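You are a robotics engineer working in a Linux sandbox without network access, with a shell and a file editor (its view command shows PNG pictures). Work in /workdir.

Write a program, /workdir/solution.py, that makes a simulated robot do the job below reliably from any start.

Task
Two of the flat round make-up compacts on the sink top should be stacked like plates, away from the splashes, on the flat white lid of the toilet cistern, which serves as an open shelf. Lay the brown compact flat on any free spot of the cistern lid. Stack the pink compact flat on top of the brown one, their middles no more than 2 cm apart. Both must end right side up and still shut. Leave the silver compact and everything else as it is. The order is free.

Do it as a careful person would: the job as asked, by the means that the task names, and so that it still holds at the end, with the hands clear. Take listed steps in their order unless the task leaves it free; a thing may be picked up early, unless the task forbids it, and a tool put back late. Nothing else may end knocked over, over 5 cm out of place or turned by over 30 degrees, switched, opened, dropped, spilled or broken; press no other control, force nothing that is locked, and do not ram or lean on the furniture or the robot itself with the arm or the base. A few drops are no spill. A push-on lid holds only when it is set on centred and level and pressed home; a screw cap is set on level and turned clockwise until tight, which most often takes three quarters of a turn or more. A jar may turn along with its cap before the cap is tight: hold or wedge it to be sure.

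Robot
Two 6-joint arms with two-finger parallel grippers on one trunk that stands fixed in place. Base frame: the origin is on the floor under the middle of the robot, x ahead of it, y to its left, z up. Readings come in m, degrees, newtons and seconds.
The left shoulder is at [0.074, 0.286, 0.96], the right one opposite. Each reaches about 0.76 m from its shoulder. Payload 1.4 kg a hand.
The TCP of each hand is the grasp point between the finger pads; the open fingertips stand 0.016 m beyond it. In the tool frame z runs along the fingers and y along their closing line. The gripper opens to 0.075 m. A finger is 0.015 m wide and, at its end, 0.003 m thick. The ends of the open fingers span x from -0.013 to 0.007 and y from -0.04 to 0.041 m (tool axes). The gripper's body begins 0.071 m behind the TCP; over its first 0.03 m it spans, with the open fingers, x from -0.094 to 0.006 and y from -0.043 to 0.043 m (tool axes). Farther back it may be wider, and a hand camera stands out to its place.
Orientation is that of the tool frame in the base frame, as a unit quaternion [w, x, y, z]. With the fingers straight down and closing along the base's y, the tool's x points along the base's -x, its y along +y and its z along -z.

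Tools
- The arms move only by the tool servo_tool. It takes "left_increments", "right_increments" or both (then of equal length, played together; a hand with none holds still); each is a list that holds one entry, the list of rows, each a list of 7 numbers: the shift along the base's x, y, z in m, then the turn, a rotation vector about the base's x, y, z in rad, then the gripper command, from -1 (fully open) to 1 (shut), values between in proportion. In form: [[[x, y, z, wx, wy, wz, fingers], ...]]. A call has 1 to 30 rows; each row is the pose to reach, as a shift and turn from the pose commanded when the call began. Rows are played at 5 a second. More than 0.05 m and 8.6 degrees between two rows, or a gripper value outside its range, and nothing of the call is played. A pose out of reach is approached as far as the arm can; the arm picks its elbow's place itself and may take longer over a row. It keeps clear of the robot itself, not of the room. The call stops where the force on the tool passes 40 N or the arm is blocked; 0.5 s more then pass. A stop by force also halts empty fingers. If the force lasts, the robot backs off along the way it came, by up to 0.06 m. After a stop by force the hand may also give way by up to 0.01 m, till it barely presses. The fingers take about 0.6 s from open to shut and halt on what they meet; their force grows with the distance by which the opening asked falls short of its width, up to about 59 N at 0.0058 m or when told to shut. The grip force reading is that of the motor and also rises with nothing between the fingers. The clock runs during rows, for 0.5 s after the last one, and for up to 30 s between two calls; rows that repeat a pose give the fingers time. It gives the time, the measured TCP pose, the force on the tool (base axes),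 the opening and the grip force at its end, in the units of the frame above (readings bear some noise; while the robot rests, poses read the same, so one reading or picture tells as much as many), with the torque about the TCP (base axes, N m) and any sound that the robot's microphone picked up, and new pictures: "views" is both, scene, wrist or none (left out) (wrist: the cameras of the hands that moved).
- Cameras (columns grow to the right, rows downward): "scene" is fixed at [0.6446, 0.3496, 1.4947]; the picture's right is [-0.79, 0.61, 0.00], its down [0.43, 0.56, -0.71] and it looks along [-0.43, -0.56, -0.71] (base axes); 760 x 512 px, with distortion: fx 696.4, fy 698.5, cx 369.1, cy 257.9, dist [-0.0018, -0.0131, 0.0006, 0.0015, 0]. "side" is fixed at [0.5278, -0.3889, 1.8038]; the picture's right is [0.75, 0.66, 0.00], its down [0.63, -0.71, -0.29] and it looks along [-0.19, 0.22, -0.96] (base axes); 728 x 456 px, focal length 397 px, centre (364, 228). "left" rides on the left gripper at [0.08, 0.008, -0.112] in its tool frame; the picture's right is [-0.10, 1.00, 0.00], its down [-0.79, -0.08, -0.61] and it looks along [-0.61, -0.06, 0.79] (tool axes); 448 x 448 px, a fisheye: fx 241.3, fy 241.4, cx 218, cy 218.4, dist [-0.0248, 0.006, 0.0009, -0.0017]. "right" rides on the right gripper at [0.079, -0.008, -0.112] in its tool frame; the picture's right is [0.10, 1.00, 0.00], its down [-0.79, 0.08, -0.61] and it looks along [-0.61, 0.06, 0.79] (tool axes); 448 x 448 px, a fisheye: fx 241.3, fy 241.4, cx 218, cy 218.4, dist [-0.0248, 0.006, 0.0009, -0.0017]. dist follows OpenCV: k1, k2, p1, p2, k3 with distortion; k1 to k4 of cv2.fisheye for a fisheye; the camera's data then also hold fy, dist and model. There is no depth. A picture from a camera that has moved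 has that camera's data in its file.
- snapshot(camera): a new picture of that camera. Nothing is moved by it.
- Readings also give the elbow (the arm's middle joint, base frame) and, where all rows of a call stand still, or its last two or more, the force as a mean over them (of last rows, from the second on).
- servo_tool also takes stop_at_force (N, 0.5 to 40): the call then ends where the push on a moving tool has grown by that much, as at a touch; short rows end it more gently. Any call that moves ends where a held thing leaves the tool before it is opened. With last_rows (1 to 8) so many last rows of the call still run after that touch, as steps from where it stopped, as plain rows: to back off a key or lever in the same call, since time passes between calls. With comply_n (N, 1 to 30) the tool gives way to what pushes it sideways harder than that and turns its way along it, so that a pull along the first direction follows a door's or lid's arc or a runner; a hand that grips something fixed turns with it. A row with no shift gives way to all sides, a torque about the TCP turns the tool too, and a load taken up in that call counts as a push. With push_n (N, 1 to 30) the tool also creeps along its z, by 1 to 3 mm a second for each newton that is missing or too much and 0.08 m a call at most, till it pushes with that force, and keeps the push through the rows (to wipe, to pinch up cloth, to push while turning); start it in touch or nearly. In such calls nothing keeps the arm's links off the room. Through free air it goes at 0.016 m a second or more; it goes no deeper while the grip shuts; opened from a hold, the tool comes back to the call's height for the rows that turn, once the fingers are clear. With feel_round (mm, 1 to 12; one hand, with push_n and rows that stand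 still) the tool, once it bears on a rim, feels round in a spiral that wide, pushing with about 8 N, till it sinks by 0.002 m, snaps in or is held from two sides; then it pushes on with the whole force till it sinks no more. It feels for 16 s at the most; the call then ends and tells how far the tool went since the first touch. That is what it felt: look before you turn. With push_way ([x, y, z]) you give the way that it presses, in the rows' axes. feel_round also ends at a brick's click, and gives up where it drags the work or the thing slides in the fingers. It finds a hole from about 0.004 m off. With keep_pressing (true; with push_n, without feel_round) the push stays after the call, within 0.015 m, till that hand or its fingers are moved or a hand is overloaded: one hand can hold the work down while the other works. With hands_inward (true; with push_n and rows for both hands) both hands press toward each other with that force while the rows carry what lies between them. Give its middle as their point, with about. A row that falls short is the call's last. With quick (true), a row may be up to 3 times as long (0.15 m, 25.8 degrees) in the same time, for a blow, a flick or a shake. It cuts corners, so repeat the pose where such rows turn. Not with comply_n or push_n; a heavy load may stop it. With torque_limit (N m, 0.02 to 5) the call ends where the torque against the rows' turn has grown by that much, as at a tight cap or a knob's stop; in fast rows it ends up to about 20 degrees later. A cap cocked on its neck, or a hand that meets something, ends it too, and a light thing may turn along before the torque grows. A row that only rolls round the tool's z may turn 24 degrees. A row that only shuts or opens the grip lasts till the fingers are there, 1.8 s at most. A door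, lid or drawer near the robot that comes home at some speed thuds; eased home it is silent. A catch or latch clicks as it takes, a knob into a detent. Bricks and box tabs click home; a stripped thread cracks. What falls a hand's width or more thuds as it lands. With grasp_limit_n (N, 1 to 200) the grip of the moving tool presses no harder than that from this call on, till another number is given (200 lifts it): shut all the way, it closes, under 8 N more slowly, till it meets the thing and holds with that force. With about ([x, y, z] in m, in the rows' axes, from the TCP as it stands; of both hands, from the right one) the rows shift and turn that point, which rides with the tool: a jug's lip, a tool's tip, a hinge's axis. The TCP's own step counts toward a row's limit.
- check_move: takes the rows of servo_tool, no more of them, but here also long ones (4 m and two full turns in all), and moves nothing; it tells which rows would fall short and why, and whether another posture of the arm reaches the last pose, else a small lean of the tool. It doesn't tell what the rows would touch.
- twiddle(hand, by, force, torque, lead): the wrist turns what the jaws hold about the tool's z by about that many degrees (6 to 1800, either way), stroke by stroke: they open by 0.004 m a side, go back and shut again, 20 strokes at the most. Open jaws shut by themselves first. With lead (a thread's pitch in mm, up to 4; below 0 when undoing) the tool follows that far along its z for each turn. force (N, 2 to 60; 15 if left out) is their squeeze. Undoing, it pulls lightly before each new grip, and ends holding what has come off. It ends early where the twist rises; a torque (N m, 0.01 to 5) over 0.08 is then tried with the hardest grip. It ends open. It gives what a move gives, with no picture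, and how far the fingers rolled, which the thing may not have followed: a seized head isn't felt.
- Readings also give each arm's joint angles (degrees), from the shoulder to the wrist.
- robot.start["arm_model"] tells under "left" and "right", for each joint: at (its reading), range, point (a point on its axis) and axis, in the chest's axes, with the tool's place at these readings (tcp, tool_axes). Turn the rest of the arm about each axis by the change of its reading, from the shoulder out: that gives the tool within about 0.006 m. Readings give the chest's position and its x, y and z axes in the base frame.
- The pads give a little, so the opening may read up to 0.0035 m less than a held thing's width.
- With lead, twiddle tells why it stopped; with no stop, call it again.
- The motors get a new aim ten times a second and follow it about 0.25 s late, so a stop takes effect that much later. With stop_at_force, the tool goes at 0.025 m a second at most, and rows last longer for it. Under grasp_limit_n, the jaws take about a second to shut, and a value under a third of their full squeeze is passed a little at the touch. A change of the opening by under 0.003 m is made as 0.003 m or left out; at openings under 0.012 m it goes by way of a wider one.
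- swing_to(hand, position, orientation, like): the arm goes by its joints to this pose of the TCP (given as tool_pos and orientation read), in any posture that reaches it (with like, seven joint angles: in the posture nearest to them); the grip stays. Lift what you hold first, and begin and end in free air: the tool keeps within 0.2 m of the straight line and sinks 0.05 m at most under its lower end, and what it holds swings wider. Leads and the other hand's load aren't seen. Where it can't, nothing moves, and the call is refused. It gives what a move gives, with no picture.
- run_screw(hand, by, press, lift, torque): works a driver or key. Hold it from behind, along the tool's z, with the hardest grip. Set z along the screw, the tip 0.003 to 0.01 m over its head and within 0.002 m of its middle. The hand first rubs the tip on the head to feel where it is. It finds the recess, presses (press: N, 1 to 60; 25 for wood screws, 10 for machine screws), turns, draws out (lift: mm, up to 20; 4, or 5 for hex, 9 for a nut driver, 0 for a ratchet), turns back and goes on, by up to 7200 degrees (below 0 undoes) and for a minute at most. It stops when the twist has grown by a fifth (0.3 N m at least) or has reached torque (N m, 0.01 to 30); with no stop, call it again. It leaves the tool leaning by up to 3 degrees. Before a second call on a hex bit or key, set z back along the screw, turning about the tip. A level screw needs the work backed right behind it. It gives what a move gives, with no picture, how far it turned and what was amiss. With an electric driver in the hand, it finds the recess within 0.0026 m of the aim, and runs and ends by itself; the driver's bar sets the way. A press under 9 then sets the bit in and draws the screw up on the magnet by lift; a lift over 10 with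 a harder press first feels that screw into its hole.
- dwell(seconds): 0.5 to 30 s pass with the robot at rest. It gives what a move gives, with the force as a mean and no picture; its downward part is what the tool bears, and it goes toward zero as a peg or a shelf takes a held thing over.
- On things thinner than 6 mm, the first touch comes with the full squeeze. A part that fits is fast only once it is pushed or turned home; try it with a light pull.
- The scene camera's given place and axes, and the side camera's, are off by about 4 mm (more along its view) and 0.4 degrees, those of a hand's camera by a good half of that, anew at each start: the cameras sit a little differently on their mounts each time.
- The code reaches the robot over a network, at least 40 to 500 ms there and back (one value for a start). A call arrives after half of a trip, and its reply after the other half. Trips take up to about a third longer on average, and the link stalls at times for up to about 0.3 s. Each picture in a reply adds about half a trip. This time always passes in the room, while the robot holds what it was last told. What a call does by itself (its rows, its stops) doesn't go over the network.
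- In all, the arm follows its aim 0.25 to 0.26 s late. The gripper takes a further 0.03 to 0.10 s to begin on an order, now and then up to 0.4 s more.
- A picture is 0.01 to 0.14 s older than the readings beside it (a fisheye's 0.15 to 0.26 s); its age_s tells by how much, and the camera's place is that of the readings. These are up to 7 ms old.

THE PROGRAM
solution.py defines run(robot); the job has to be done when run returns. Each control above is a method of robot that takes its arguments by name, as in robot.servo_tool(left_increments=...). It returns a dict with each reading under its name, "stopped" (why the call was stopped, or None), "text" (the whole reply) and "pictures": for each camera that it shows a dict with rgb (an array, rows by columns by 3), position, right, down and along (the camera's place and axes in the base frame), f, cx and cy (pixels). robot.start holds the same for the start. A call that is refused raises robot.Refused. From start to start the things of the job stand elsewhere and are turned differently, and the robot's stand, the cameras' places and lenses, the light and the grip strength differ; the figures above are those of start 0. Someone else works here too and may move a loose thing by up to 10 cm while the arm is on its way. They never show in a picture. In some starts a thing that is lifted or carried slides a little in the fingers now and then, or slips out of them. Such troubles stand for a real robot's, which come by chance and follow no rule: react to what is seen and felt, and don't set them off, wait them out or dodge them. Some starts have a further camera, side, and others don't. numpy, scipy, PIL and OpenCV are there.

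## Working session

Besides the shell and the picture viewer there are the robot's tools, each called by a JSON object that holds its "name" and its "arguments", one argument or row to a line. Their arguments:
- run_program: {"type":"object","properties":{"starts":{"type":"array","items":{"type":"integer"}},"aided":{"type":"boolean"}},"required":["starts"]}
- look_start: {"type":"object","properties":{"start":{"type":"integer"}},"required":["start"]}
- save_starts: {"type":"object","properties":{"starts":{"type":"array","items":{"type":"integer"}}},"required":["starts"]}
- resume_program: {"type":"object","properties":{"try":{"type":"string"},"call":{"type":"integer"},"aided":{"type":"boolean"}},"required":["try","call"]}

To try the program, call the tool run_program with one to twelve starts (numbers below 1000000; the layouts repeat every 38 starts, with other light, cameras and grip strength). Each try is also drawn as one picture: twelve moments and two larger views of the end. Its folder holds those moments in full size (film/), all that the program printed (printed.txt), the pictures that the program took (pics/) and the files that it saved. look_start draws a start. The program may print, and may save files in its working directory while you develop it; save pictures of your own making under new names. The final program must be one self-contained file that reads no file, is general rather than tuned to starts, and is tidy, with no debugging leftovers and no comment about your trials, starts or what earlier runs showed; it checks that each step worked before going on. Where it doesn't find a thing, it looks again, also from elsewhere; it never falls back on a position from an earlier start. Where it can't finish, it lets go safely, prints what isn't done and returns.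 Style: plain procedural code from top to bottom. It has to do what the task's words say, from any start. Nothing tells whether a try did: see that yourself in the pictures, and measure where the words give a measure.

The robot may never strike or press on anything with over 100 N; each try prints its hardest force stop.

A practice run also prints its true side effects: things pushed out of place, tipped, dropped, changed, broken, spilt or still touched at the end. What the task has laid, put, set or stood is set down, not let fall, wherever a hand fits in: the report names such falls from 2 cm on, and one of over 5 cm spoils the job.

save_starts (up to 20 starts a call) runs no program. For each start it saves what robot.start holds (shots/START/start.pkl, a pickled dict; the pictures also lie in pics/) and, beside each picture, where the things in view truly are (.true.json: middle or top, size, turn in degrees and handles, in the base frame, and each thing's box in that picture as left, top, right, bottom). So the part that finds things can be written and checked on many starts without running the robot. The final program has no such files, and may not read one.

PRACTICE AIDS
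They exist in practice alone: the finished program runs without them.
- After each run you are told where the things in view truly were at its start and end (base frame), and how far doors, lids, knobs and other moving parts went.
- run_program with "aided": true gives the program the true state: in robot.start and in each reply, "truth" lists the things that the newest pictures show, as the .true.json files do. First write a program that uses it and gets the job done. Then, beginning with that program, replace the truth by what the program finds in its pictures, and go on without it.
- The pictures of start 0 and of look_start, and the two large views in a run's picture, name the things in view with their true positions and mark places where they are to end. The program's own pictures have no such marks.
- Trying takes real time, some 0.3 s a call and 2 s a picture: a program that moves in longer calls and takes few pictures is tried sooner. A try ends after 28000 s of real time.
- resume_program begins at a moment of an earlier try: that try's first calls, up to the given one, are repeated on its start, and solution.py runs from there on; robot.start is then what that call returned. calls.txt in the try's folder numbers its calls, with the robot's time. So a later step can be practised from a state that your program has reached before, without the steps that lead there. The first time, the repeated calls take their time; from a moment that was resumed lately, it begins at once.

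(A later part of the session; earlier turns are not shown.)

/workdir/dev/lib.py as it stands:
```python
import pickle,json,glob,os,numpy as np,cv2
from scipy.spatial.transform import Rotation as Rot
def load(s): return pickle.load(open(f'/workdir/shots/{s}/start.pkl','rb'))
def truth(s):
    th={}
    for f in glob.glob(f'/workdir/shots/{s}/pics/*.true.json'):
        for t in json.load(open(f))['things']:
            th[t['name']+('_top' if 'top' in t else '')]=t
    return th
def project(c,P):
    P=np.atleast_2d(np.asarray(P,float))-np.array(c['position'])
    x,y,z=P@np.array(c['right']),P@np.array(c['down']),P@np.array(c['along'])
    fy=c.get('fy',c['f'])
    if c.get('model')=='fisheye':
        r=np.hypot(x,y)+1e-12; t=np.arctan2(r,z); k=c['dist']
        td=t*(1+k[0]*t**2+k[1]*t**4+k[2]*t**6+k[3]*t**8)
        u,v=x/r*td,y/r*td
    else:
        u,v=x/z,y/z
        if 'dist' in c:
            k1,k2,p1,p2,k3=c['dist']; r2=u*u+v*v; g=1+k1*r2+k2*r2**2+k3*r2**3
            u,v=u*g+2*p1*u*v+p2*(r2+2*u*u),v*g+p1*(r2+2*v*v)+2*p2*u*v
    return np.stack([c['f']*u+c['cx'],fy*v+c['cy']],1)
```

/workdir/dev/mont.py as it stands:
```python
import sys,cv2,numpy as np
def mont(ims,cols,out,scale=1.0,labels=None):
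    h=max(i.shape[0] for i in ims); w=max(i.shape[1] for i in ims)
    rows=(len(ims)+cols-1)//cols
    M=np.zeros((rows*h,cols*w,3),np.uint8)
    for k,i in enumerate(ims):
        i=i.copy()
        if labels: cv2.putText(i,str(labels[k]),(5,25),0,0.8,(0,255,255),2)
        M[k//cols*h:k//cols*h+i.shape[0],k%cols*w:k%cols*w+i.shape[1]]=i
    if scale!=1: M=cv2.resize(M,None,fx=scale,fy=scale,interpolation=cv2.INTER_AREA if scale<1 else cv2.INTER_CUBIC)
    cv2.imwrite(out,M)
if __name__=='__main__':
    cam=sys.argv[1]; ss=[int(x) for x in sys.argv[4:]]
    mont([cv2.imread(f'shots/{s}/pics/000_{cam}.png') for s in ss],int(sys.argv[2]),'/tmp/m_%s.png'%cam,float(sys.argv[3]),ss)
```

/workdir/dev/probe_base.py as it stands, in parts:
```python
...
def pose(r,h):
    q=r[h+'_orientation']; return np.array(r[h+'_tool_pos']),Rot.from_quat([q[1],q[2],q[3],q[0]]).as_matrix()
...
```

```bash
cd /workdir; cat > dev/vis.py <<'E'
import cv2
import numpy as np
from scipy.optimize import least_squares
from scipy.spatial.transform import Rotation

UP = np.array([0.0, 0.0, 1.0])
RADIUS, THICK = 0.035, 0.0175
PROFILE = [(0.034, 0.0), (0.035, 0.001), (0.035, 0.0155), (0.0333, 0.0175)]


def unit(v):
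    return v / np.linalg.norm(v, axis=-1, keepdims=True)


def project(cam, points):
    """Pixels (..., 2) of base-frame points (..., 3)."""
    d = np.asarray(points, float) - cam["position"]
    x, y, z = d @ cam["right"], d @ cam["down"], d @ cam["along"]
    k = cam.get("dist", np.zeros(5))
    if cam.get("model") == "fisheye":
        r = np.hypot(x, y) + 1e-9
        t = np.arctan2(r, z)
        t2 = t * t
        gain = t * (1 + t2 * (k[0] + t2 * (k[1] + t2 * (k[2] + t2 * k[3])))) / r
        u, v = x * gain, y * gain
    else:
        a, b = np.clip(x / np.maximum(z, 1e-3), -1.5, 1.5), np.clip(y / np.maximum(z, 1e-3), -1.5, 1.5)
        r2 = a * a + b * b
        gain = 1 + r2 * (k[0] + r2 * (k[1] + r2 * k[4]))
        u = a * gain + 2 * k[2] * a * b + k[3] * (r2 + 2 * a * a)
        v = b * gain + k[2] * (r2 + 2 * b * b) + 2 * k[3] * a * b
    return np.stack([cam["f"] * u + cam["cx"], cam.get("fy", cam["f"]) * v + cam["cy"]], -1)


def sample(image, pixels):
    """Values of a float picture at pixels (..., 2); 0 outside it."""
    flat = pixels.reshape(-1, 2).astype(np.float32)
    grid = np.resize(flat, (-(-len(flat) // 256), 256, 2))
    values = cv2.remap(image, grid, None, cv2.INTER_LINEAR)
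    return values.reshape(-1, *image.shape[2:])[:len(flat)].reshape(pixels.shape[:-1] + image.shape[2:])


def shades(rgb):
    """Redness, yellowness and brightness, as logarithms, so that light and colour cast only shift them."""
    r, g, b = np.moveaxis(np.log(np.maximum(rgb, 0) + 8.0), -1, 0)
    return r - g, g - b, (r + g) / 2


def tint(rgb, colour):
    """A value that is higher on a compact of this colour than on what surrounds it."""
    red, yellow, bright = shades(rgb)
    if colour == "pink":
        return 0.8 * red - 0.6 * yellow
    return red + 0.3 * yellow - 0.1 * np.maximum(bright, 4.0)


def has_colour(rgb, colour):
    red, yellow, bright = shades(rgb)
    if colour == "pink":
        return (red - yellow > 0.14) & (red > 0.1) & (yellow < 0.17) & (bright > 4.0)
    return (red > 0.2) & (yellow > 0.03) & (red + yellow > 0.4) & (bright < 5.1)


def candidates(cam, colour, places, count):
    """Those of the places (n, 3) where a compact of this colour would stand out best from its ground."""
    picture = cv2.GaussianBlur(cam["rgb"].astype(np.float32), (0, 0), 1.2)
    rows, columns = picture.shape[:2]
    tints = tint(picture, colour).astype(np.float32)
    coloured = has_colour(picture, colour).astype(np.float32)
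    share = sample(cv2.blur(coloured, (9, 9)), project(cam, places + UP * THICK * 0.7))
    places = places[share > 0.2]
    if not len(places):
        return []
    turn = np.linspace(0, 2 * np.pi, 20, endpoint=False)
    out = np.stack([np.cos(turn), np.sin(turn), 0 * turn], 1)
    behind = (places - cam["position"]) @ out.T > 0
    rim = places[:, None] + behind[..., None] * UP * THICK
    inner, outer = project(cam, rim + out * (RADIUS - 0.007)), project(cam, rim + out * (RADIUS + 0.007))
    seen = ((outer > 0) & (outer < [columns - 1, rows - 1])).all(-1)
    step = np.clip(sample(tints, inner) - sample(tints, outer), -0.1, 0.2)
    score = (step * seen).mean(1) * sample(coloured, inner).mean(1)
    best = []
    while len(best) < count and score.max() > 0.03:
        best.append(places[score.argmax()])
        score[np.linalg.norm((places - best[-1])[:, :2], axis=1) < 0.03] = 0
    return best


def outline(cam, foot, normal, ways):
    """For each direction in the picture, the compact's outermost pixel."""
    first = unit(np.cross(normal, [1.0, 0.0, 0.0]))
    turn = np.linspace(0, 2 * np.pi, 120, endpoint=False)[:, None]
    ring = np.cos(turn) * first + np.sin(turn) * np.cross(normal, first)
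    pixels = project(cam, np.concatenate([foot + r * ring + h * normal for r, h in PROFILE]))
    return pixels[(pixels @ ways.T).argmax(0)]


def fit_compact(cam, colour, foot, normal, firmness):
    """Fits the compact's outline to the picture; firmness says how far its axis and height are known."""
    picture = cv2.GaussianBlur(cam["rgb"].astype(np.float32), (0, 0), 0.7)
    turn = np.linspace(0, 2 * np.pi, 360, endpoint=False)
    fine = np.stack([np.cos(turn), np.sin(turn)], 1)
    side = unit(np.cross(normal, [1.0, 0.0, 0.0]))
    leans = np.stack([side, np.cross(normal, side)])
    guess = np.zeros(5)

    def posed(g):
        return foot + g[:3] * 0.001, unit(normal + np.radians(g[3:]) @ leans)

    for window in (9, 6, 4, 2.5, 2):
        rim = outline(cam, *posed(guess), fine)
        length = np.cumsum(np.minimum(np.linalg.norm(rim - np.roll(rim, 1, 0), axis=1), 4) + 0.05)
        chosen = np.searchsorted(length, np.linspace(0, length[-1], 64, endpoint=False))
        ways, rim = fine[chosen], rim[chosen]
        window = max(2.0, window * min(1.0, length[-1] / 250))
        steps = np.arange(-window - 2, window + 2.1, 0.5)
        lines = rim[:, None] + steps[:, None] * ways[:, None]
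        across = ways[:, None, ::-1] * [1, -1]
        colours = np.mean([sample(picture, lines + s * across) for s in (-2, -1, 0, 1, 2)], 0)
        tints = tint(colours, colour)
        fall = np.maximum(tints[:, :-8] - tints[:, 8:], 0)
        slope = np.linalg.norm(colours[:, 3:-5] - colours[:, 5:-3], axis=-1) / (colours[:, 4:-4].mean(-1) + 30)
        strength = fall * np.sqrt(slope) * np.exp(-0.5 * (steps[4:-4] / window) ** 2)
        peak = strength.argmax(1)
        near = (np.abs(np.arange(strength.shape[1]) - peak[:, None]) <= 2) * strength ** 2 + 1e-12
        reach = (rim * ways).sum(1) + (near * steps[4:-4]).sum(1) / near.sum(1)
        weight = np.clip(fall[np.arange(64), peak] / 0.08, 0, 1) * (colours.max(-1).min(1) > 0)

        def misses(g):
            return (outline(cam, *posed(g), ways) * ways).sum(1) - reach

        def errors(g):
            miss = misses(g)
            return np.concatenate([weight * np.arcsinh(miss * 1.5) / (1 + np.abs(miss)) ** 0.3, firmness * g])

        guess = least_squares(errors, guess, diff_step=None, max_nfev=12).x
    foot, normal = posed(guess)
    quality = np.mean(weight * (np.abs(misses(guess)) < 1.0))
    return {"foot": foot, "normal": normal, "quality": quality}


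def find_compact(cam, colour, places, normal, firmness, count=3):
    fits = [fit_compact(cam, colour, p, normal, np.array(firmness)) for p in candidates(cam, colour, places, count)]
    return max(fits, key=lambda fit: fit["quality"], default=None)


def grid(low, high, step, heights):
    axes = np.arange(low[0], high[0], step), np.arange(low[1], high[1], step), heights
    return np.stack(np.meshgrid(*axes, indexing="ij"), -1).reshape(-1, 3)
E
cat > dev/t5.py <<'E'
import sys,time; sys.path.insert(0,'dev')
from lib import load,truth
from vis import *
import os
for s in sorted(int(x) for x in os.listdir('shots')):
    th=truth(s); d=load(s); out=f'{s:3d}'
    for cn in('scene','side'):
        if cn not in d['pictures']: continue
        for n,col in(('bronzer','brown'),('blush','pink')):
            q=np.array(th[n+' compact']['centre']); t=time.time()
            f=find_compact(d['pictures'][cn],col,grid([.2,-.25],[.85,.6],.004,[.844]),UP,[0,0,2,2,2])
            out+=' | '+('   none         ' if f is None else '%5.0f %5.0f q%.2f'%(*((f['foot']-q)[:2]*1000),f['quality']))
    print(out)
print(time.time()-t)
E
python3 dev/t5.py
```

```text
  0 |   215  -104 q0.29 |    -2    -4 q0.14 |     3     6 q0.86 |     2     6 q0.86
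  1 |    -3    -0 q0.59 |    -2    -2 q0.67 |     4     0 q0.28 |     5    -0 q1.00
  2 |     2     5 q0.44 |     2     5 q0.22 |    -1     0 q0.75 |    none         
  3 |    -3    -1 q0.39 |    none          |    none          |    none         
  4 |     4    -2 q0.33 |     5    -3 q0.33 |     8     0 q0.38 |     8    -0 q0.25
  5 |   180  -133 q0.33 |     5    -6 q0.19 |    -4    -2 q0.77 |    none         
  6 |     6    -3 q0.39 |     7    -3 q0.67 |    -5    11 q0.88 |    -6    12 q0.98
  7 |   241  -177 q0.26 |    -6     6 q0.34 |    -5    -3 q0.54 |    -6    -1 q0.72
  8 |     8    -6 q0.28 |     9    -8 q0.33 |     3    -2 q0.88 |     4    -2 q0.17
  9 |  -143  -102 q0.37 |     0     3 q0.42 |    -4     3 q0.47 |    none         
 10 |     5    -2 q0.30 |     4    -2 q0.16 |    -3     4 q1.00 |    -2     5 q0.97
 11 |   -21    -4 q0.21 |     2    -5 q0.30 |    -0    -0 q0.64 |    -2     1 q0.60
 12 |    -5    -5 q0.22 |    -4    -6 q0.22 |     0    -9 q0.70 |    -1    -9 q0.70
 13 |    -4    -2 q0.19 |    -3    -3 q0.20 |     8    -9 q0.64 |    10    -9 q0.34
 14 |   122   -71 q0.30 |    -7    -5 q0.27 |     0    -3 q0.55 |     1    -1 q0.64
 15 |    82   -75 q0.45 |    -1    -3 q0.50 |   -15    -6 q0.98 |   -21    -9 q0.49
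 16 |   149   -71 q0.21 |     4     2 q0.27 |     1    -5 q1.00 |     1    -3 q0.95
 17 |   199   -99 q0.26 |     6    -8 q0.22 |    -3     2 q0.34 |    -2     2 q0.70
 18 |    -0    -6 q0.28 |     2    -7 q0.67 |  -123   212 q0.52 |    none         
 19 |    26    41 q0.26 |     5    -4 q0.16 |   162  -203 q0.47 |    none         
 20 |     8    -3 q0.24 |     9    -5 q0.34 |   116  -233 q0.46 |     3    -4 q0.50
 21 |     3   -11 q0.33 |     5   -10 q0.33 |    -5    -2 q0.86 |    none         
 22 |     4    -1 q0.33 |     6     0 q0.97 |    -0    -2 q0.88 |    -0    -0 q0.78
 23 |     3    -6 q0.41 |     3    -6 q0.12 |   233    -5 q0.98 |    14     9 q0.67
 24 |   -10    -4 q1.00 |   -10    -1 q0.52 |     1     4 q0.81 |    none         
 25 |    10    41 q0.23 |     3     6 q0.31 |  -164  -179 q0.37 |    -1     3 q0.30
 26 |    -4     1 q0.28 |    -4     1 q0.45 |  -215   143 q0.10 |     0     5 q0.84
 27 |    -5   -10 q0.19 |    -3    -9 q0.11 |  -202   152 q0.36 |    -0    12 q0.88
 28 |    58   -84 q0.34 |    -2    -9 q0.26 |  -181   -86 q0.46 |     0    -2 q0.77
 29 |     2    -6 q0.27 |     3    -8 q0.20 |    -4    -2 q0.92 |    -4    -1 q0.62
 30 |  -170   127 q0.32 |    -5     2 q0.23 |     2     3 q0.91 |    -0     3 q0.94
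 31 |    19   -51 q0.30 |     4    -2 q0.14 |    10   -10 q0.81 |    12   -11 q0.77
 32 |    -1     6 q0.19 |    -1     6 q0.06 |   170  -114 q0.38 |     3    -1 q0.23
 33 |    94   -33 q0.31 |    -4     3 q0.67 |     0    -1 q0.36 |    -1     1 q0.91
 34 |   132   -79 q0.27 |     6     0 q0.27 |  -161    -4 q0.41 |    -0     1 q0.30
 35 |     4    -3 q0.30 |     6    -3 q0.70 |   253  -226 q0.56 |    none         
 36 |    -2    -2 q1.00 |    -1    -4 q0.41 |   215  -210 q0.62 |    -2     4 q0.95
 37 |    -7     1 q0.28 |    -8     0 q0.80 |  -152   199 q0.38 |    none         
 38 |   196  -118 q0.20 |    -1   -10 q0.20 |     2    -1 q0.47 |     3    -2 q0.77
 39 |     0   -13 q0.47 |     1   -13 q0.27 |   -79    90 q0.55 |    none         
 40 |     1    -3 q0.62 |     2    -4 q0.38 |    -2     2 q0.47 |    -2     2 q0.23
 41 |     4    -3 q0.53 |     5    -2 q0.25 |    none          |     3     3 q0.75
 42 |   309    16 q0.31 |    -6   -12 q0.38 |   142   -82 q0.32 |     3    -5 q0.59
 43 |   248   -76 q0.30 |    -0     8 q0.95 |   -80   126 q0.42 |     1     5 q0.48
 44 |    89   -90 q0.22 |     3    -7 q0.45 |     3    -0 q0.45 |     2     0 q0.28
 45 |     2    -2 q0.61 |     3    -3 q0.34 |    -6     1 q0.95 |    none         
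 46 |     4    -5 q0.28 |     4    -6 q0.81 |    -1     6 q0.27 |    -1     8 q0.48
 47 |    -3    -8 q0.38 |    -2    -9 q0.38 |   105  -254 q0.48 |     5     3 q0.28
 48 |     4     3 q0.75 |     6     2 q0.30 |    -0     1 q0.59 |    -0     2 q0.31
 49 |     4   -13 q0.41 |     6   -13 q0.20 |    -1     2 q0.62 |    -1     4 q0.81
 50 |    -1    -9 q0.23 |     0   -11 q0.25 |   218  -234 q0.48 |    none         
 51 |     0    -2 q1.00 |    none          |    none          |    none         
 52 |     6    -3 q0.86 |     7    -2 q0.72 |    33   -95 q0.35 |    none         
 53 |    -2    -5 q0.22 |    -2    -7 q0.59 |   157  -208 q0.41 |    none         
 54 |    -7   -11 q0.34 |    -5   -11 q0.25 |   216  -215 q0.50 |    -1     0 q0.73
 55 |    15    -2 q0.32 |    14    -2 q0.23 |    -3     8 q0.70 |    -3     6 q0.88
 56 |   186   -89 q0.33 |    -2    -9 q0.23 |     0     4 q0.98 |     2     6 q0.66
 57 |     7   -11 q0.38 |     8   -10 q0.48 |   102  -144 q0.38 |     0    10 q0.70
0.07300448417663574
```

```bash
cd /workdir; python3 - <<'E'
s=open('dev/vis.py').read()
a=s.index("        def errors(g):"); b=s.index("    foot, normal = posed(guess)")
s=s[:a]+'''        slopes = np.stack([misses(guess + 0.2 * e) - misses(guess - 0.2 * e) for e in np.eye(5)], 1) / 0.4
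        guess = robust_step(guess, misses(guess), slopes, weight, firmness, window / 3)
'''+s[b:]
s=s.replace('''def fit_compact(''','''def robust_step(guess, misses, slopes, weight, firmness, scale):
    """Solves misses + slopes @ step = 0, paying little heed to misses beyond scale; firmness pulls the result to 0."""
    step = np.zeros(len(guess))
    for _ in range(8):
        w = weight / (1 + ((misses + slopes @ step) / scale) ** 2) ** 1.5
        step = -np.linalg.solve(slopes.T @ (slopes * w[:, None]) + np.diag(firmness ** 2 + 1e-4),
                                slopes.T @ (w * misses) + firmness ** 2 * guess)
    return guess + step


def fit_compact(''').replace("from scipy.optimize import least_squares\n","")
open('dev/vis.py','w').write(s)
E
cat > dev/draw.py <<'E'
import cv2,numpy as np
def crop_fit(V,cam,f,size=300,txt='',flip=False):
    t=np.linspace(0,6.283,90); W=np.stack([np.cos(t),np.sin(t)],1)
    o=V.outline(cam,f['foot'],f['normal'],W); c=(o.min(0)+o.max(0))/2; half=np.ptp(o,axis=0).max()*.65; k=size/2/half
    M=np.array([[k,0,size/2-k*c[0]],[0,k,size/2-k*c[1]]])
    im=cv2.warpAffine(cam['rgb'][...,::-1].copy(),M,(size,size),flags=cv2.INTER_CUBIC)
    for u in o: cv2.circle(im,tuple(np.round(M@[*u,1]).astype(int).tolist()),1,(0,255,0),-1)
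    if flip: im=im[::-1,::-1].copy()
    cv2.putText(im,txt+' q%.2f'%f['quality'],(3,14),0,.5,(0,255,255),1)
    return im
E
cat > dev/t6.py <<'E'
import sys,time; sys.path.insert(0,'dev')
from lib import load,truth
import vis as V, numpy as np, pickle
from draw import *
from mont import mont
ims=[]
for s in (0,10,27,32):
    th=truth(s); d=load(s)
    for n,col in(('bronzer','brown'),('blush','pink')):
        q=np.array(th[n+' compact']['centre']); cam=d['pictures']['scene']
        f=V.find_compact(cam,col,V.grid(q-.03,q+.03,.004,[.844]),V.UP,[0,0,2,2,2]); ims.append(crop_fit(V,cam,f,txt=str(s)))
for run,s in(('003_start0',0),('004_start2',2),('004_start4',4)):
    L=pickle.load(open(f'runs/{run}/log.pkl','rb')); th=truth(s)
    for tag,r in L:
        for h in('left','right'):
            if h in r['pictures'] and tag in('hover','hover4','b high','b mid','p high','p mid','p low'):
              for n,col in(('bronzer','brown'),('blush','pink')):
                if s and tag[0]!=col[0]: continue
                q=np.array(th[n+' compact']['centre']); cam=r['pictures'][h]
                f=V.find_compact(cam,col,V.grid(q-.06,q+.06,.004,[.82,.844,.868]),V.UP,[0,0,0,.15,.15])
                if f is None: print(s,tag,col,'none'); continue
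                ims.append(crop_fit(V,cam,f,txt=f'{s} {tag}',flip=True)); print(s,tag,col,((f['foot']-q+[0,0,.005])*1000).round(1),np.degrees(f['normal'][:2]).round(1),f['quality'])
mont(ims,6,'/tmp/a.png')
E
python3 dev/t6.py
```

```text
0 hover brown [ 6.7 15.6  6. ] [-2.8 -0.1] 0.21844524
0 hover pink [ 4.7 17.8 12.9] [-1.8 -0.4] 0.578125
0 hover4 brown [ 5.6 12.6  5.7] [-2.  -1.3] 0.171875
0 hover4 pink [ 6.8 14.8 10.4] [-2.1 -0.8] 0.234375
2 b high brown [ 0.9 26.2  8.1] [-0.3 -5.5] 0.203125
2 b mid brown [-0.8 19.5  8.1] [-2.  -6.2] 0.1875
2 p high pink [ 6.6 17.8 21.2] [-3.8 -5.6] 0.40625
2 p mid pink [ 4.3 12.1 18.9] [-2.9 -6.1] 0.4375
2 p low pink [49.9 26.8 23.2] [0.5 1. ] 0.30326968
4 b high brown [2.8 4.7 0.6] [-0.9  0.4] 0.1875
4 b mid brown [11.5 11.3 -4.4] [ 6.  -2.7] 0.1875
4 p high pink [ -2.9   2.9 -15.1] [ 1.3 -0.3] 0.25
4 p mid pink [ -0.2   2.3 -11.2] [ 2.9 -1.1] 0.0
4 p low pink [-14.7   8.8  -6.6] [-2.8  2.4] 0.203125
```

View /tmp/a.png

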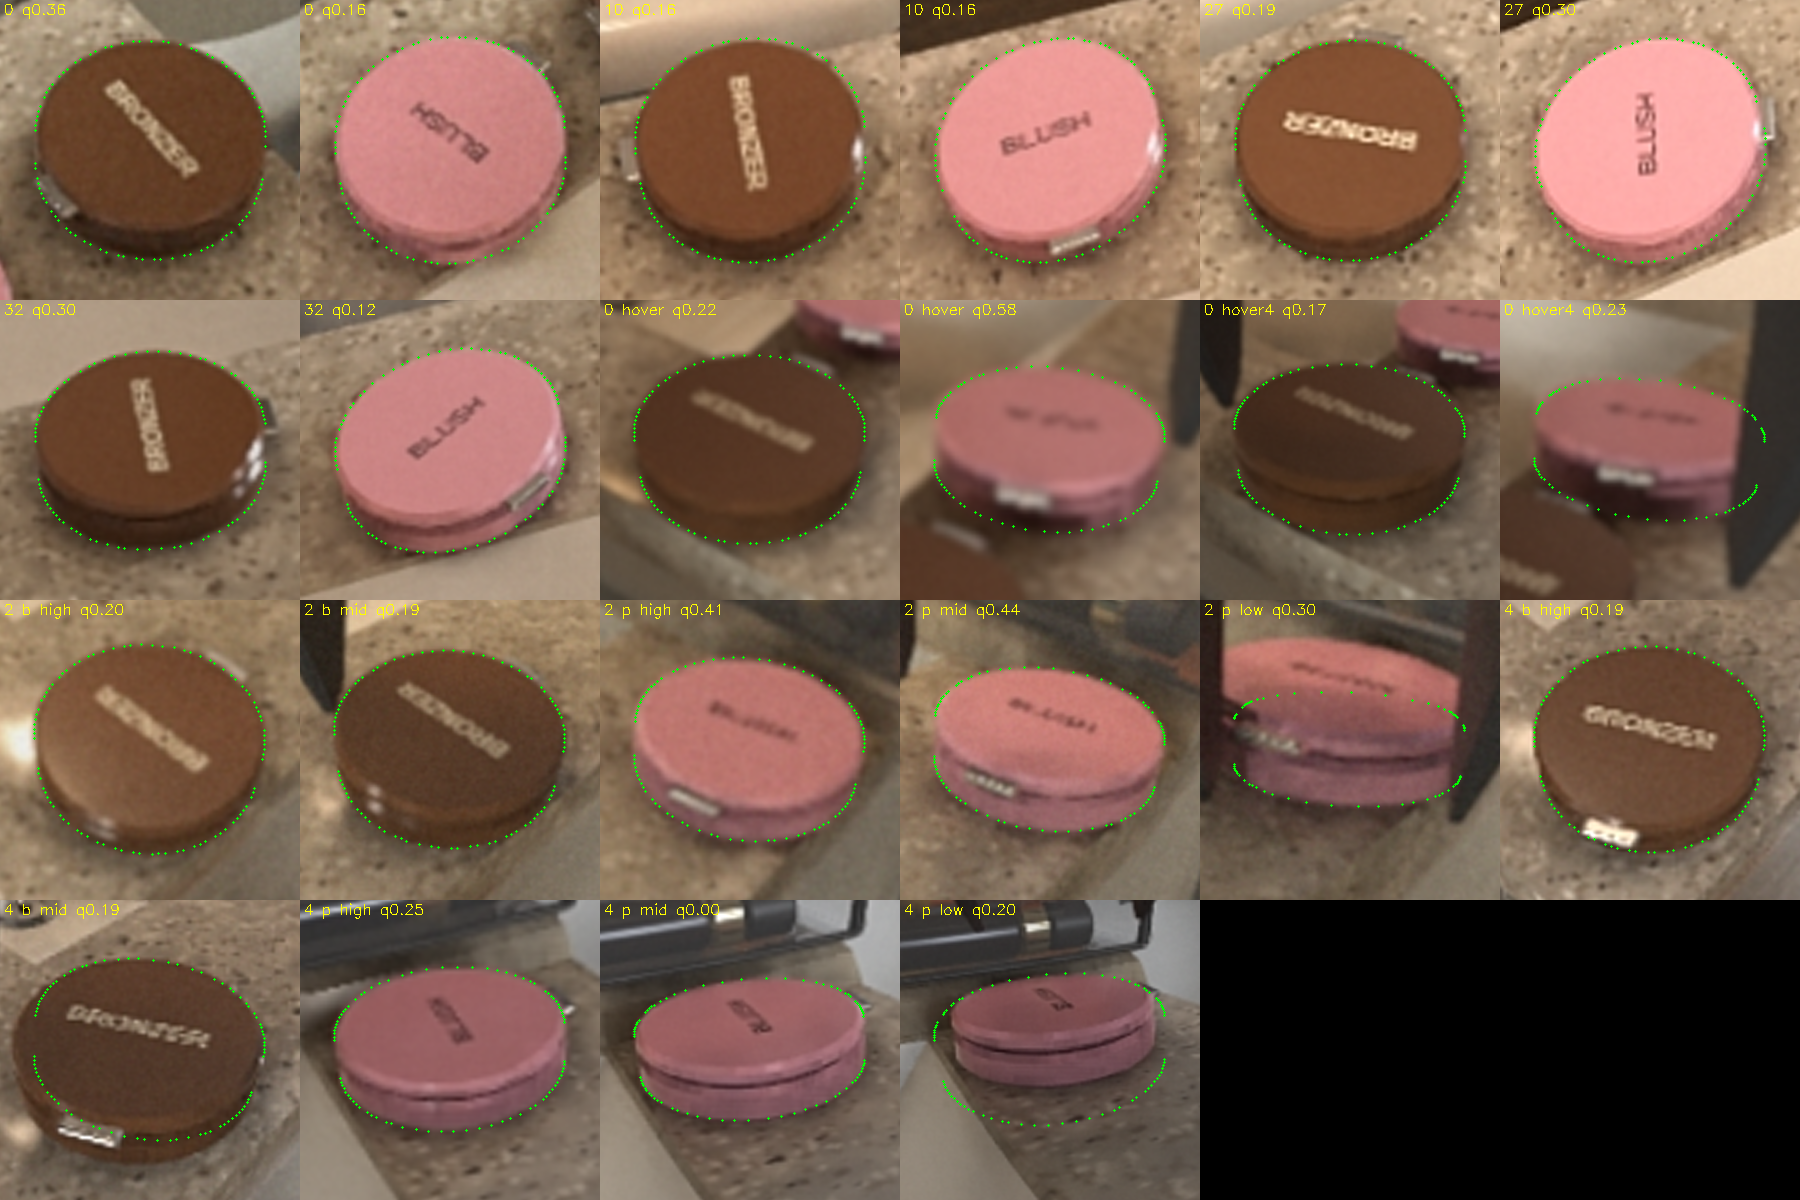

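```bash
cd /workdir; python3 - <<'E'
s=open('dev/vis.py').read()
s=s.replace('''    foot, normal = posed(guess)
    quality = np.mean(weight * (np.abs(misses(guess)) < 1.0))
    return {"foot": foot, "normal": normal, "quality": quality}''','''    quality = np.mean(weight * (np.abs(misses(guess)) < 1.0))
    return {"foot": posed(guess)[0], "normal": posed(guess)[1], "quality": quality}''')
s=s.replace("for window in (9, 6, 4, 2.5, 2):","for window in (12, 10, 7, 4, 2.5, 2):").replace("firmness, window / 3)","firmness * max(1, window / 3), window / 2)")
open('dev/vis.py','w').write(s)
E
sed -i 's/\[.82,.844,.868\]/np.arange(.812,.88,.008)/' dev/t6.py; python3 dev/t6.py; python3 dev/t5.py | awk -F'|' '{print $1,$2,$3,"|",$4,$5}' | tr -s ' ' | paste - - 
```

```text
0 hover brown [ 6.8 15.7  6. ] [-2.8 -0.2] 0.9998085
0 hover pink [ 5.2 17.9 12.7] [-1.9 -0.5] 1.0
0 hover4 brown [ 5.  12.1  6.3] [-2.4 -0.6] 0.82405496
0 hover4 pink [16.1 20.4  6.4] [-4.4 -1.4] 0.8264847
2 b high brown [ 0.9 26.3  8. ] [-0.8 -5.5] 0.96875
2 b mid brown [-0.8 19.6  8.1] [-2.1 -6.2] 1.0
2 p high pink [ 6.6 17.8 21.2] [-3.8 -5.7] 1.0
2 p mid pink [ 4.3 12.1 18.9] [-3.  -6.1] 1.0
2 p low pink [16.8 15.1 41.6] [-5.4 -6.8] 0.8592586
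4 b high brown [2.9 4.7 0.5] [-1.2  0.4] 0.90625
4 b mid brown [1.6 5.6 1.5] [-2.5 -0.5] 1.0
4 p high pink [ -3.1   2.9 -14.5] [ 2.5 -0.9] 1.0
4 p mid pink [ -0.3   2.3 -11.2] [ 2.9 -1.1] 1.0
4 p low pink [ 2.2  0.5 -9.4] [ 2.9 -1.3] 1.0
 0 -1 -4 q0.91 -2 -4 q1.00 | 3 6 q0.86 2 6 q1.00	 1 -3 -0 q1.00 -2 -2 q0.95 | 4 0 q1.00 5 -0 q1.00
 2 2 5 q0.98 2 5 q0.98 | -1 0 q0.89 none 	 3 -3 -1 q1.00 none | none none 
 4 4 -2 q1.00 5 -3 q1.00 | 8 0 q1.00 8 -0 q1.00	 5 4 -6 q1.00 5 -6 q0.91 | -4 -2 q1.00 none 
 6 6 -3 q1.00 7 -3 q1.00 | -5 11 q0.91 -6 12 q0.98	 7 -5 7 q1.00 -6 6 q1.00 | -5 -3 q0.94 -6 -1 q1.00
 8 8 -6 q0.94 9 -8 q0.92 | 3 -2 q1.00 4 -2 q0.99	 9 -0 3 q0.97 1 3 q1.00 | -4 3 q0.91 none 
 10 5 -2 q0.91 4 -2 q0.92 | -3 4 q1.00 -2 5 q1.00	 11 1 -3 q0.97 1 -5 q1.00 | -0 -0 q1.00 -2 1 q0.85
 12 -5 -5 q0.95 -4 -6 q0.98 | 0 -9 q1.00 -1 -9 q1.00	 13 -4 -2 q0.91 -3 -3 q0.93 | 8 -9 q1.00 10 -9 q0.63
 14 -6 -5 q1.00 -7 -5 q1.00 | 0 -2 q1.00 1 -1 q1.00	 15 -2 -3 q0.86 -1 -3 q0.97 | -15 -6 q0.91 -21 -9 q0.54
 16 230 12 q0.98 4 2 q0.97 | 1 -5 q1.00 1 -3 q1.00	 17 6 -8 q0.94 6 -8 q1.00 | -3 2 q1.00 -2 2 q1.00
 18 -0 -6 q1.00 2 -7 q0.98 | -3 2 q0.89 none 	 19 4 -4 q0.92 5 -4 q1.00 | 162 -195 q0.51 none 
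 20 8 -3 q0.92 9 -5 q0.98 | 172 -212 q0.45 3 -4 q0.84	 21 3 -11 q0.95 5 -10 q0.96 | -5 -2 q0.89 none 
 22 4 -1 q1.00 6 0 q1.00 | -0 -2 q0.89 -0 -0 q1.00	 23 3 -6 q0.97 3 -6 q1.00 | 233 -5 q1.00 14 9 q1.00
 24 -10 -4 q1.00 -10 -1 q1.00 | 1 4 q0.94 none 	 25 3 7 q0.88 3 6 q1.00 | -164 -172 q0.44 -1 3 q0.92
 26 -4 1 q1.00 -4 1 q1.00 | -215 143 q0.37 1 5 q1.00	 27 -5 -10 q1.00 -3 -9 q0.97 | -180 -62 q0.43 -0 12 q0.95
 28 -2 -9 q0.89 -2 -9 q0.89 | -181 -86 q0.49 0 -2 q1.00	 29 2 -6 q0.91 3 -7 q1.00 | -4 -2 q1.00 -4 -1 q1.00
 30 -5 3 q0.91 -5 2 q1.00 | 2 3 q0.83 -0 3 q1.00	 31 4 -1 q0.95 4 -2 q1.00 | 10 -10 q1.00 12 -11 q1.00
 32 -1 6 q0.92 -1 6 q1.00 | 3 -0 q1.00 3 -1 q1.00	 33 -5 4 q0.92 -4 3 q1.00 | 0 -0 q0.97 -1 1 q1.00
 34 4 0 q0.89 6 0 q0.94 | -1 1 q1.00 -0 1 q0.87	 35 4 -3 q0.95 6 -3 q1.00 | -3 10 q1.00 none 
 36 -2 -2 q1.00 -1 -4 q1.00 | -2 6 q0.89 -3 4 q0.96	 37 -7 1 q1.00 -8 0 q1.00 | 154 -258 q0.52 none 
 38 -1 -10 q0.82 -1 -10 q1.00 | 2 -1 q0.98 3 -2 q1.00	 39 0 -13 q0.95 1 -13 q0.99 | -1 -1 q0.81 none 
 40 1 -3 q0.92 2 -4 q1.00 | -2 2 q0.92 -2 2 q1.00	 41 4 -3 q0.92 5 -2 q1.00 | none 3 3 q0.92
 42 -9 -13 q0.94 -6 -12 q0.98 | 2 -4 q0.94 3 -5 q0.98	 43 -2 9 q1.00 -0 8 q0.98 | 3 4 q0.80 1 5 q1.00
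 44 2 -6 q0.94 3 -7 q1.00 | 3 -0 q0.89 2 0 q1.00	 45 2 -2 q0.92 3 -3 q1.00 | -6 1 q1.00 none 
 46 4 -5 q0.95 4 -6 q0.94 | -1 6 q0.86 -1 8 q1.00	 47 -3 -8 q0.88 -2 -9 q1.00 | 104 -254 q0.50 5 3 q1.00
 48 4 3 q1.00 6 2 q0.97 | -0 1 q1.00 -0 2 q1.00	 49 4 -13 q0.89 6 -13 q1.00 | -1 2 q0.94 -1 4 q0.95
 50 -1 -9 q1.00 0 -11 q0.98 | 1 -1 q1.00 none 	 51 -0 -3 q1.00 none | none none 
 52 6 -3 q0.95 7 -2 q1.00 | 3 2 q0.89 none 	 53 -2 -6 q0.95 -2 -7 q0.98 | 157 -207 q0.42 none 
 54 -7 -11 q0.94 -5 -11 q1.00 | -1 -1 q0.91 -1 0 q1.00	 55 15 -2 q0.91 14 -2 q1.00 | -3 7 q1.00 -3 6 q0.99
 56 -3 -9 q0.97 -2 -9 q0.98 | 0 5 q1.00 2 6 q1.00	 57 7 -11 q0.95 8 -10 q1.00 | -174 -93 q0.57 0 10 q1.00
0.03576207160949707 | 	
```

```bash
cd /workdir
cat > dev/t7.py <<'E'
import sys,time; sys.path.insert(0,'dev')
from lib import load,truth
import vis as V, numpy as np, pickle,cv2
from probe_base import pose
from mont import mont
ims=[]
for h in('right','left'):
    A=[];P=[]
    for s in range(58):
        d=load(s); c=d['pictures'][h]; p,R=pose(d,h)
        # resample on the tool plane x=0.006
        ys=np.arange(-.09,.09,.0002); zs=np.arange(.03,-.09,-.0002); Z,Y=np.meshgrid(zs,ys,indexing='ij')
        pts=p+np.stack([0*Y+.006,Y,Z],-1)@R.T
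        A.append(V.sample(c['rgb'].astype(np.float32),V.project(c,pts)))
        P.append([*(R.T@(c['position']-p)),*(R.T@c['right']),*(R.T@c['along']),c['f'],c['cx'],c['cy']])
    P=np.array(P); print(P.mean(0).round(4),P.std(0).round(4))
    m=np.clip((np.median(A,0)/255)**.6*255,0,255).astype(np.uint8)[...,::-1].copy()
    for y in np.arange(-.08,.09,.01): cv2.line(m,(int((y+.09)/.0002+.5),0),(int((y+.09)/.0002+.5),600),(255,0,0) if abs(y)>1e-6 else (0,0,255),1)
    for z in np.arange(-.08,.03,.01): cv2.line(m,(0,int((.03-z)/.0002+.5)),(900,int((.03-z)/.0002+.5)),(255,0,0) if abs(z)>1e-6 else (0,0,255),1)
    ims.append(m)
mont(ims,2,'/tmp/a.png')
E
python3 dev/t7.py
```

```text
[ 7.950e-02 -7.800e-03 -1.113e-01  9.760e-02  9.952e-01  1.000e-04
 -6.090e-01  5.960e-02  7.909e-01  2.413e+02  2.180e+02  2.184e+02] [0.0003 0.0004 0.0002 0.001  0.0001 0.0012 0.0009 0.0011 0.0007 0.
 0.     0.    ]
[ 7.950e-02  7.700e-03 -1.110e-01 -9.760e-02  9.952e-01 -0.000e+00
 -6.092e-01 -5.970e-02  7.908e-01  2.413e+02  2.180e+02  2.184e+02] [0.0005 0.0005 0.0002 0.001  0.0001 0.0011 0.0008 0.001  0.0007 0.
 0.     0.    ]
```

View /tmp/a.png

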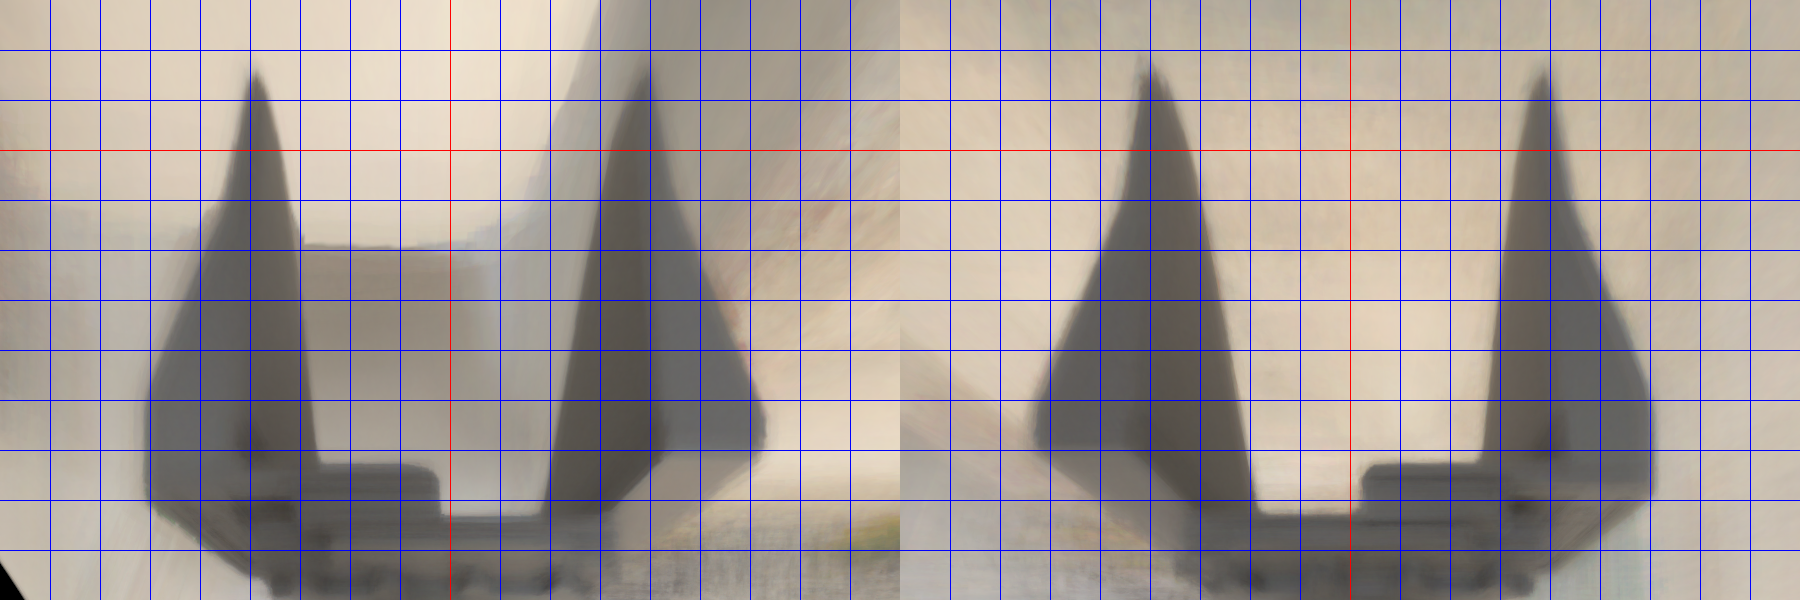

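```bash
cd /workdir; cat > dev/t8.py <<'E'
import sys,time; sys.path.insert(0,'dev')
from lib import load,truth
import vis as V, numpy as np, pickle,cv2
from probe_base import pose
ys=np.arange(-.09,.09,.0002); zs=np.arange(.03,-.09,-.0002); Z,Y=np.meshgrid(zs,ys,indexing='ij')
res={}
for h in('right','left'):
    A=[]
    for s in range(58):
        d=load(s); c=d['pictures'][h]; p,R=pose(d,h)
        pts=p+np.stack([0*Y+.006,Y,Z],-1)@R.T
        g=V.sample(c['rgb'].astype(np.float32).mean(2),V.project(c,pts)); dark=np.median(g[250:400,170:240])
        A.append(np.clip((g-dark)/(np.percentile(g[:300],60)-dark),0,1))
    m=np.median(A,0).astype(np.float32); mask=cv2.dilate((m<.5).astype(np.uint8),np.ones((31,31))); mask[420:]=0
    for it in range(2):
        B=[];W=[]
        for a in A:
            w=np.eye(2,3,dtype=np.float32)
            try: _,w=cv2.findTransformECC(m,a.astype(np.float32),w,cv2.MOTION_TRANSLATION,(3,40,1e-4),mask,5)
            except Exception as e: continue
            W.append(w[:,2]); B.append(cv2.warpAffine(a,w,a.shape[::-1],flags=cv2.WARP_INVERSE_MAP|1))
        m=np.median(B,0).astype(np.float32)
    W=np.array(W)*.2; print(h,'shift mean',W.mean(0),'sd',W.std(0),'max',abs(W).max(0))
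    for z in(.017,.016,.015,.014,.012,.008,.004,0,-.005,-.01,-.015,-.02,-.03,-.04,-.05):
        row=m[int(round((.03-z)/.0002))]; g=np.gradient(cv2.GaussianBlur(row[None],(0,0),2)[0])
        e=[]
        for lo,hi,sg in((-.07,-.039,-1),(-.039,-.015,1),(.015,.039,-1),(.039,.07,1)):
            k=(ys>lo)&(ys<hi); e.append(ys[k][(g*sg)[k].argmax()])
        print(z,np.round(e,4),row[230:280].min().round(2),row[620:670].min().round(2))
E
python3 dev/t8.py
```

```text
right shift mean [0.00131309 0.66259253] sd [1.325775  2.9606545] max [3.707854 8.771163]
0.017 [-0.0406 -0.0384  0.0264  0.0404] 0.39 0.21
0.016 [-0.0406 -0.0378  0.0262  0.0404] 0.06 0.09
0.015 [-0.0408 -0.0376  0.0258  0.0404] 0.0 0.03
0.014 [-0.041  -0.0372  0.0254  0.0406] 0.0 0.0
0.012 [-0.0414 -0.0368  0.036   0.041 ] 0.0 0.0
0.008 [-0.042  -0.0358  0.0346  0.0418] 0.0 0.0
0.004 [-0.0428 -0.0348  0.0332  0.0428] 0.0 0.0
0 [-0.0434 -0.034   0.032   0.0432] 0.0 0.0
-0.005 [-0.0446 -0.0332  0.031   0.0444] 0.0 0.0
-0.01 [-0.0456 -0.0324  0.0298  0.0454] 0.0 0.0
-0.015 [-0.0474 -0.0314  0.0288  0.0472] 0.0 0.0
-0.02 [-0.0496 -0.031   0.0278  0.0496] 0.0 0.0
-0.03 [-0.0538 -0.03    0.0258  0.0536] 0.0 0.0
-0.04 [-0.058  -0.0288  0.0242  0.0584] 0.0 0.0
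-0.05 [-0.061  -0.0278  0.0224  0.062 ] 0.0 0.0
left shift mean [-0.06257443  0.99916494] sd [1.4870684 3.4127886] max [ 3.180089 10.628947]
0.017 [-0.0414 -0.0386  0.037   0.0404] 0.3 0.37
0.016 [-0.0414 -0.0382  0.0368  0.0402] 0.08 0.13
0.015 [-0.0414 -0.0376  0.0366  0.0402] 0.0 0.05
0.014 [-0.0416 -0.0372  0.0364  0.0404] 0.0 0.02
0.012 [-0.0422 -0.0364  0.0362  0.041 ] 0.0 0.02
0.008 [-0.0426 -0.035   0.035   0.0416] 0.0 0.01
0.004 [-0.0436 -0.0336  0.034   0.0424] 0.0 0.0
0 [-0.0442 -0.0324  0.0332  0.043 ] 0.0 0.0
-0.005 [-0.045  -0.0312  0.0326  0.0438] 0.0 0.0
-0.01 [-0.046  -0.0302  0.032   0.045 ] 0.0 0.0
-0.015 [-0.048  -0.0292  0.0312  0.047 ] 0.0 0.0
-0.02 [-0.0502 -0.028   0.0306  0.049 ] 0.0 0.0
-0.03 [-0.0542 -0.0256  0.0294  0.0532] 0.0 0.01
-0.04 [-0.0584 -0.0242  0.0286  0.0574] 0.0 0.0
-0.05 [-0.0626 -0.0226  0.0274  0.0608] 0.0 0.0
```

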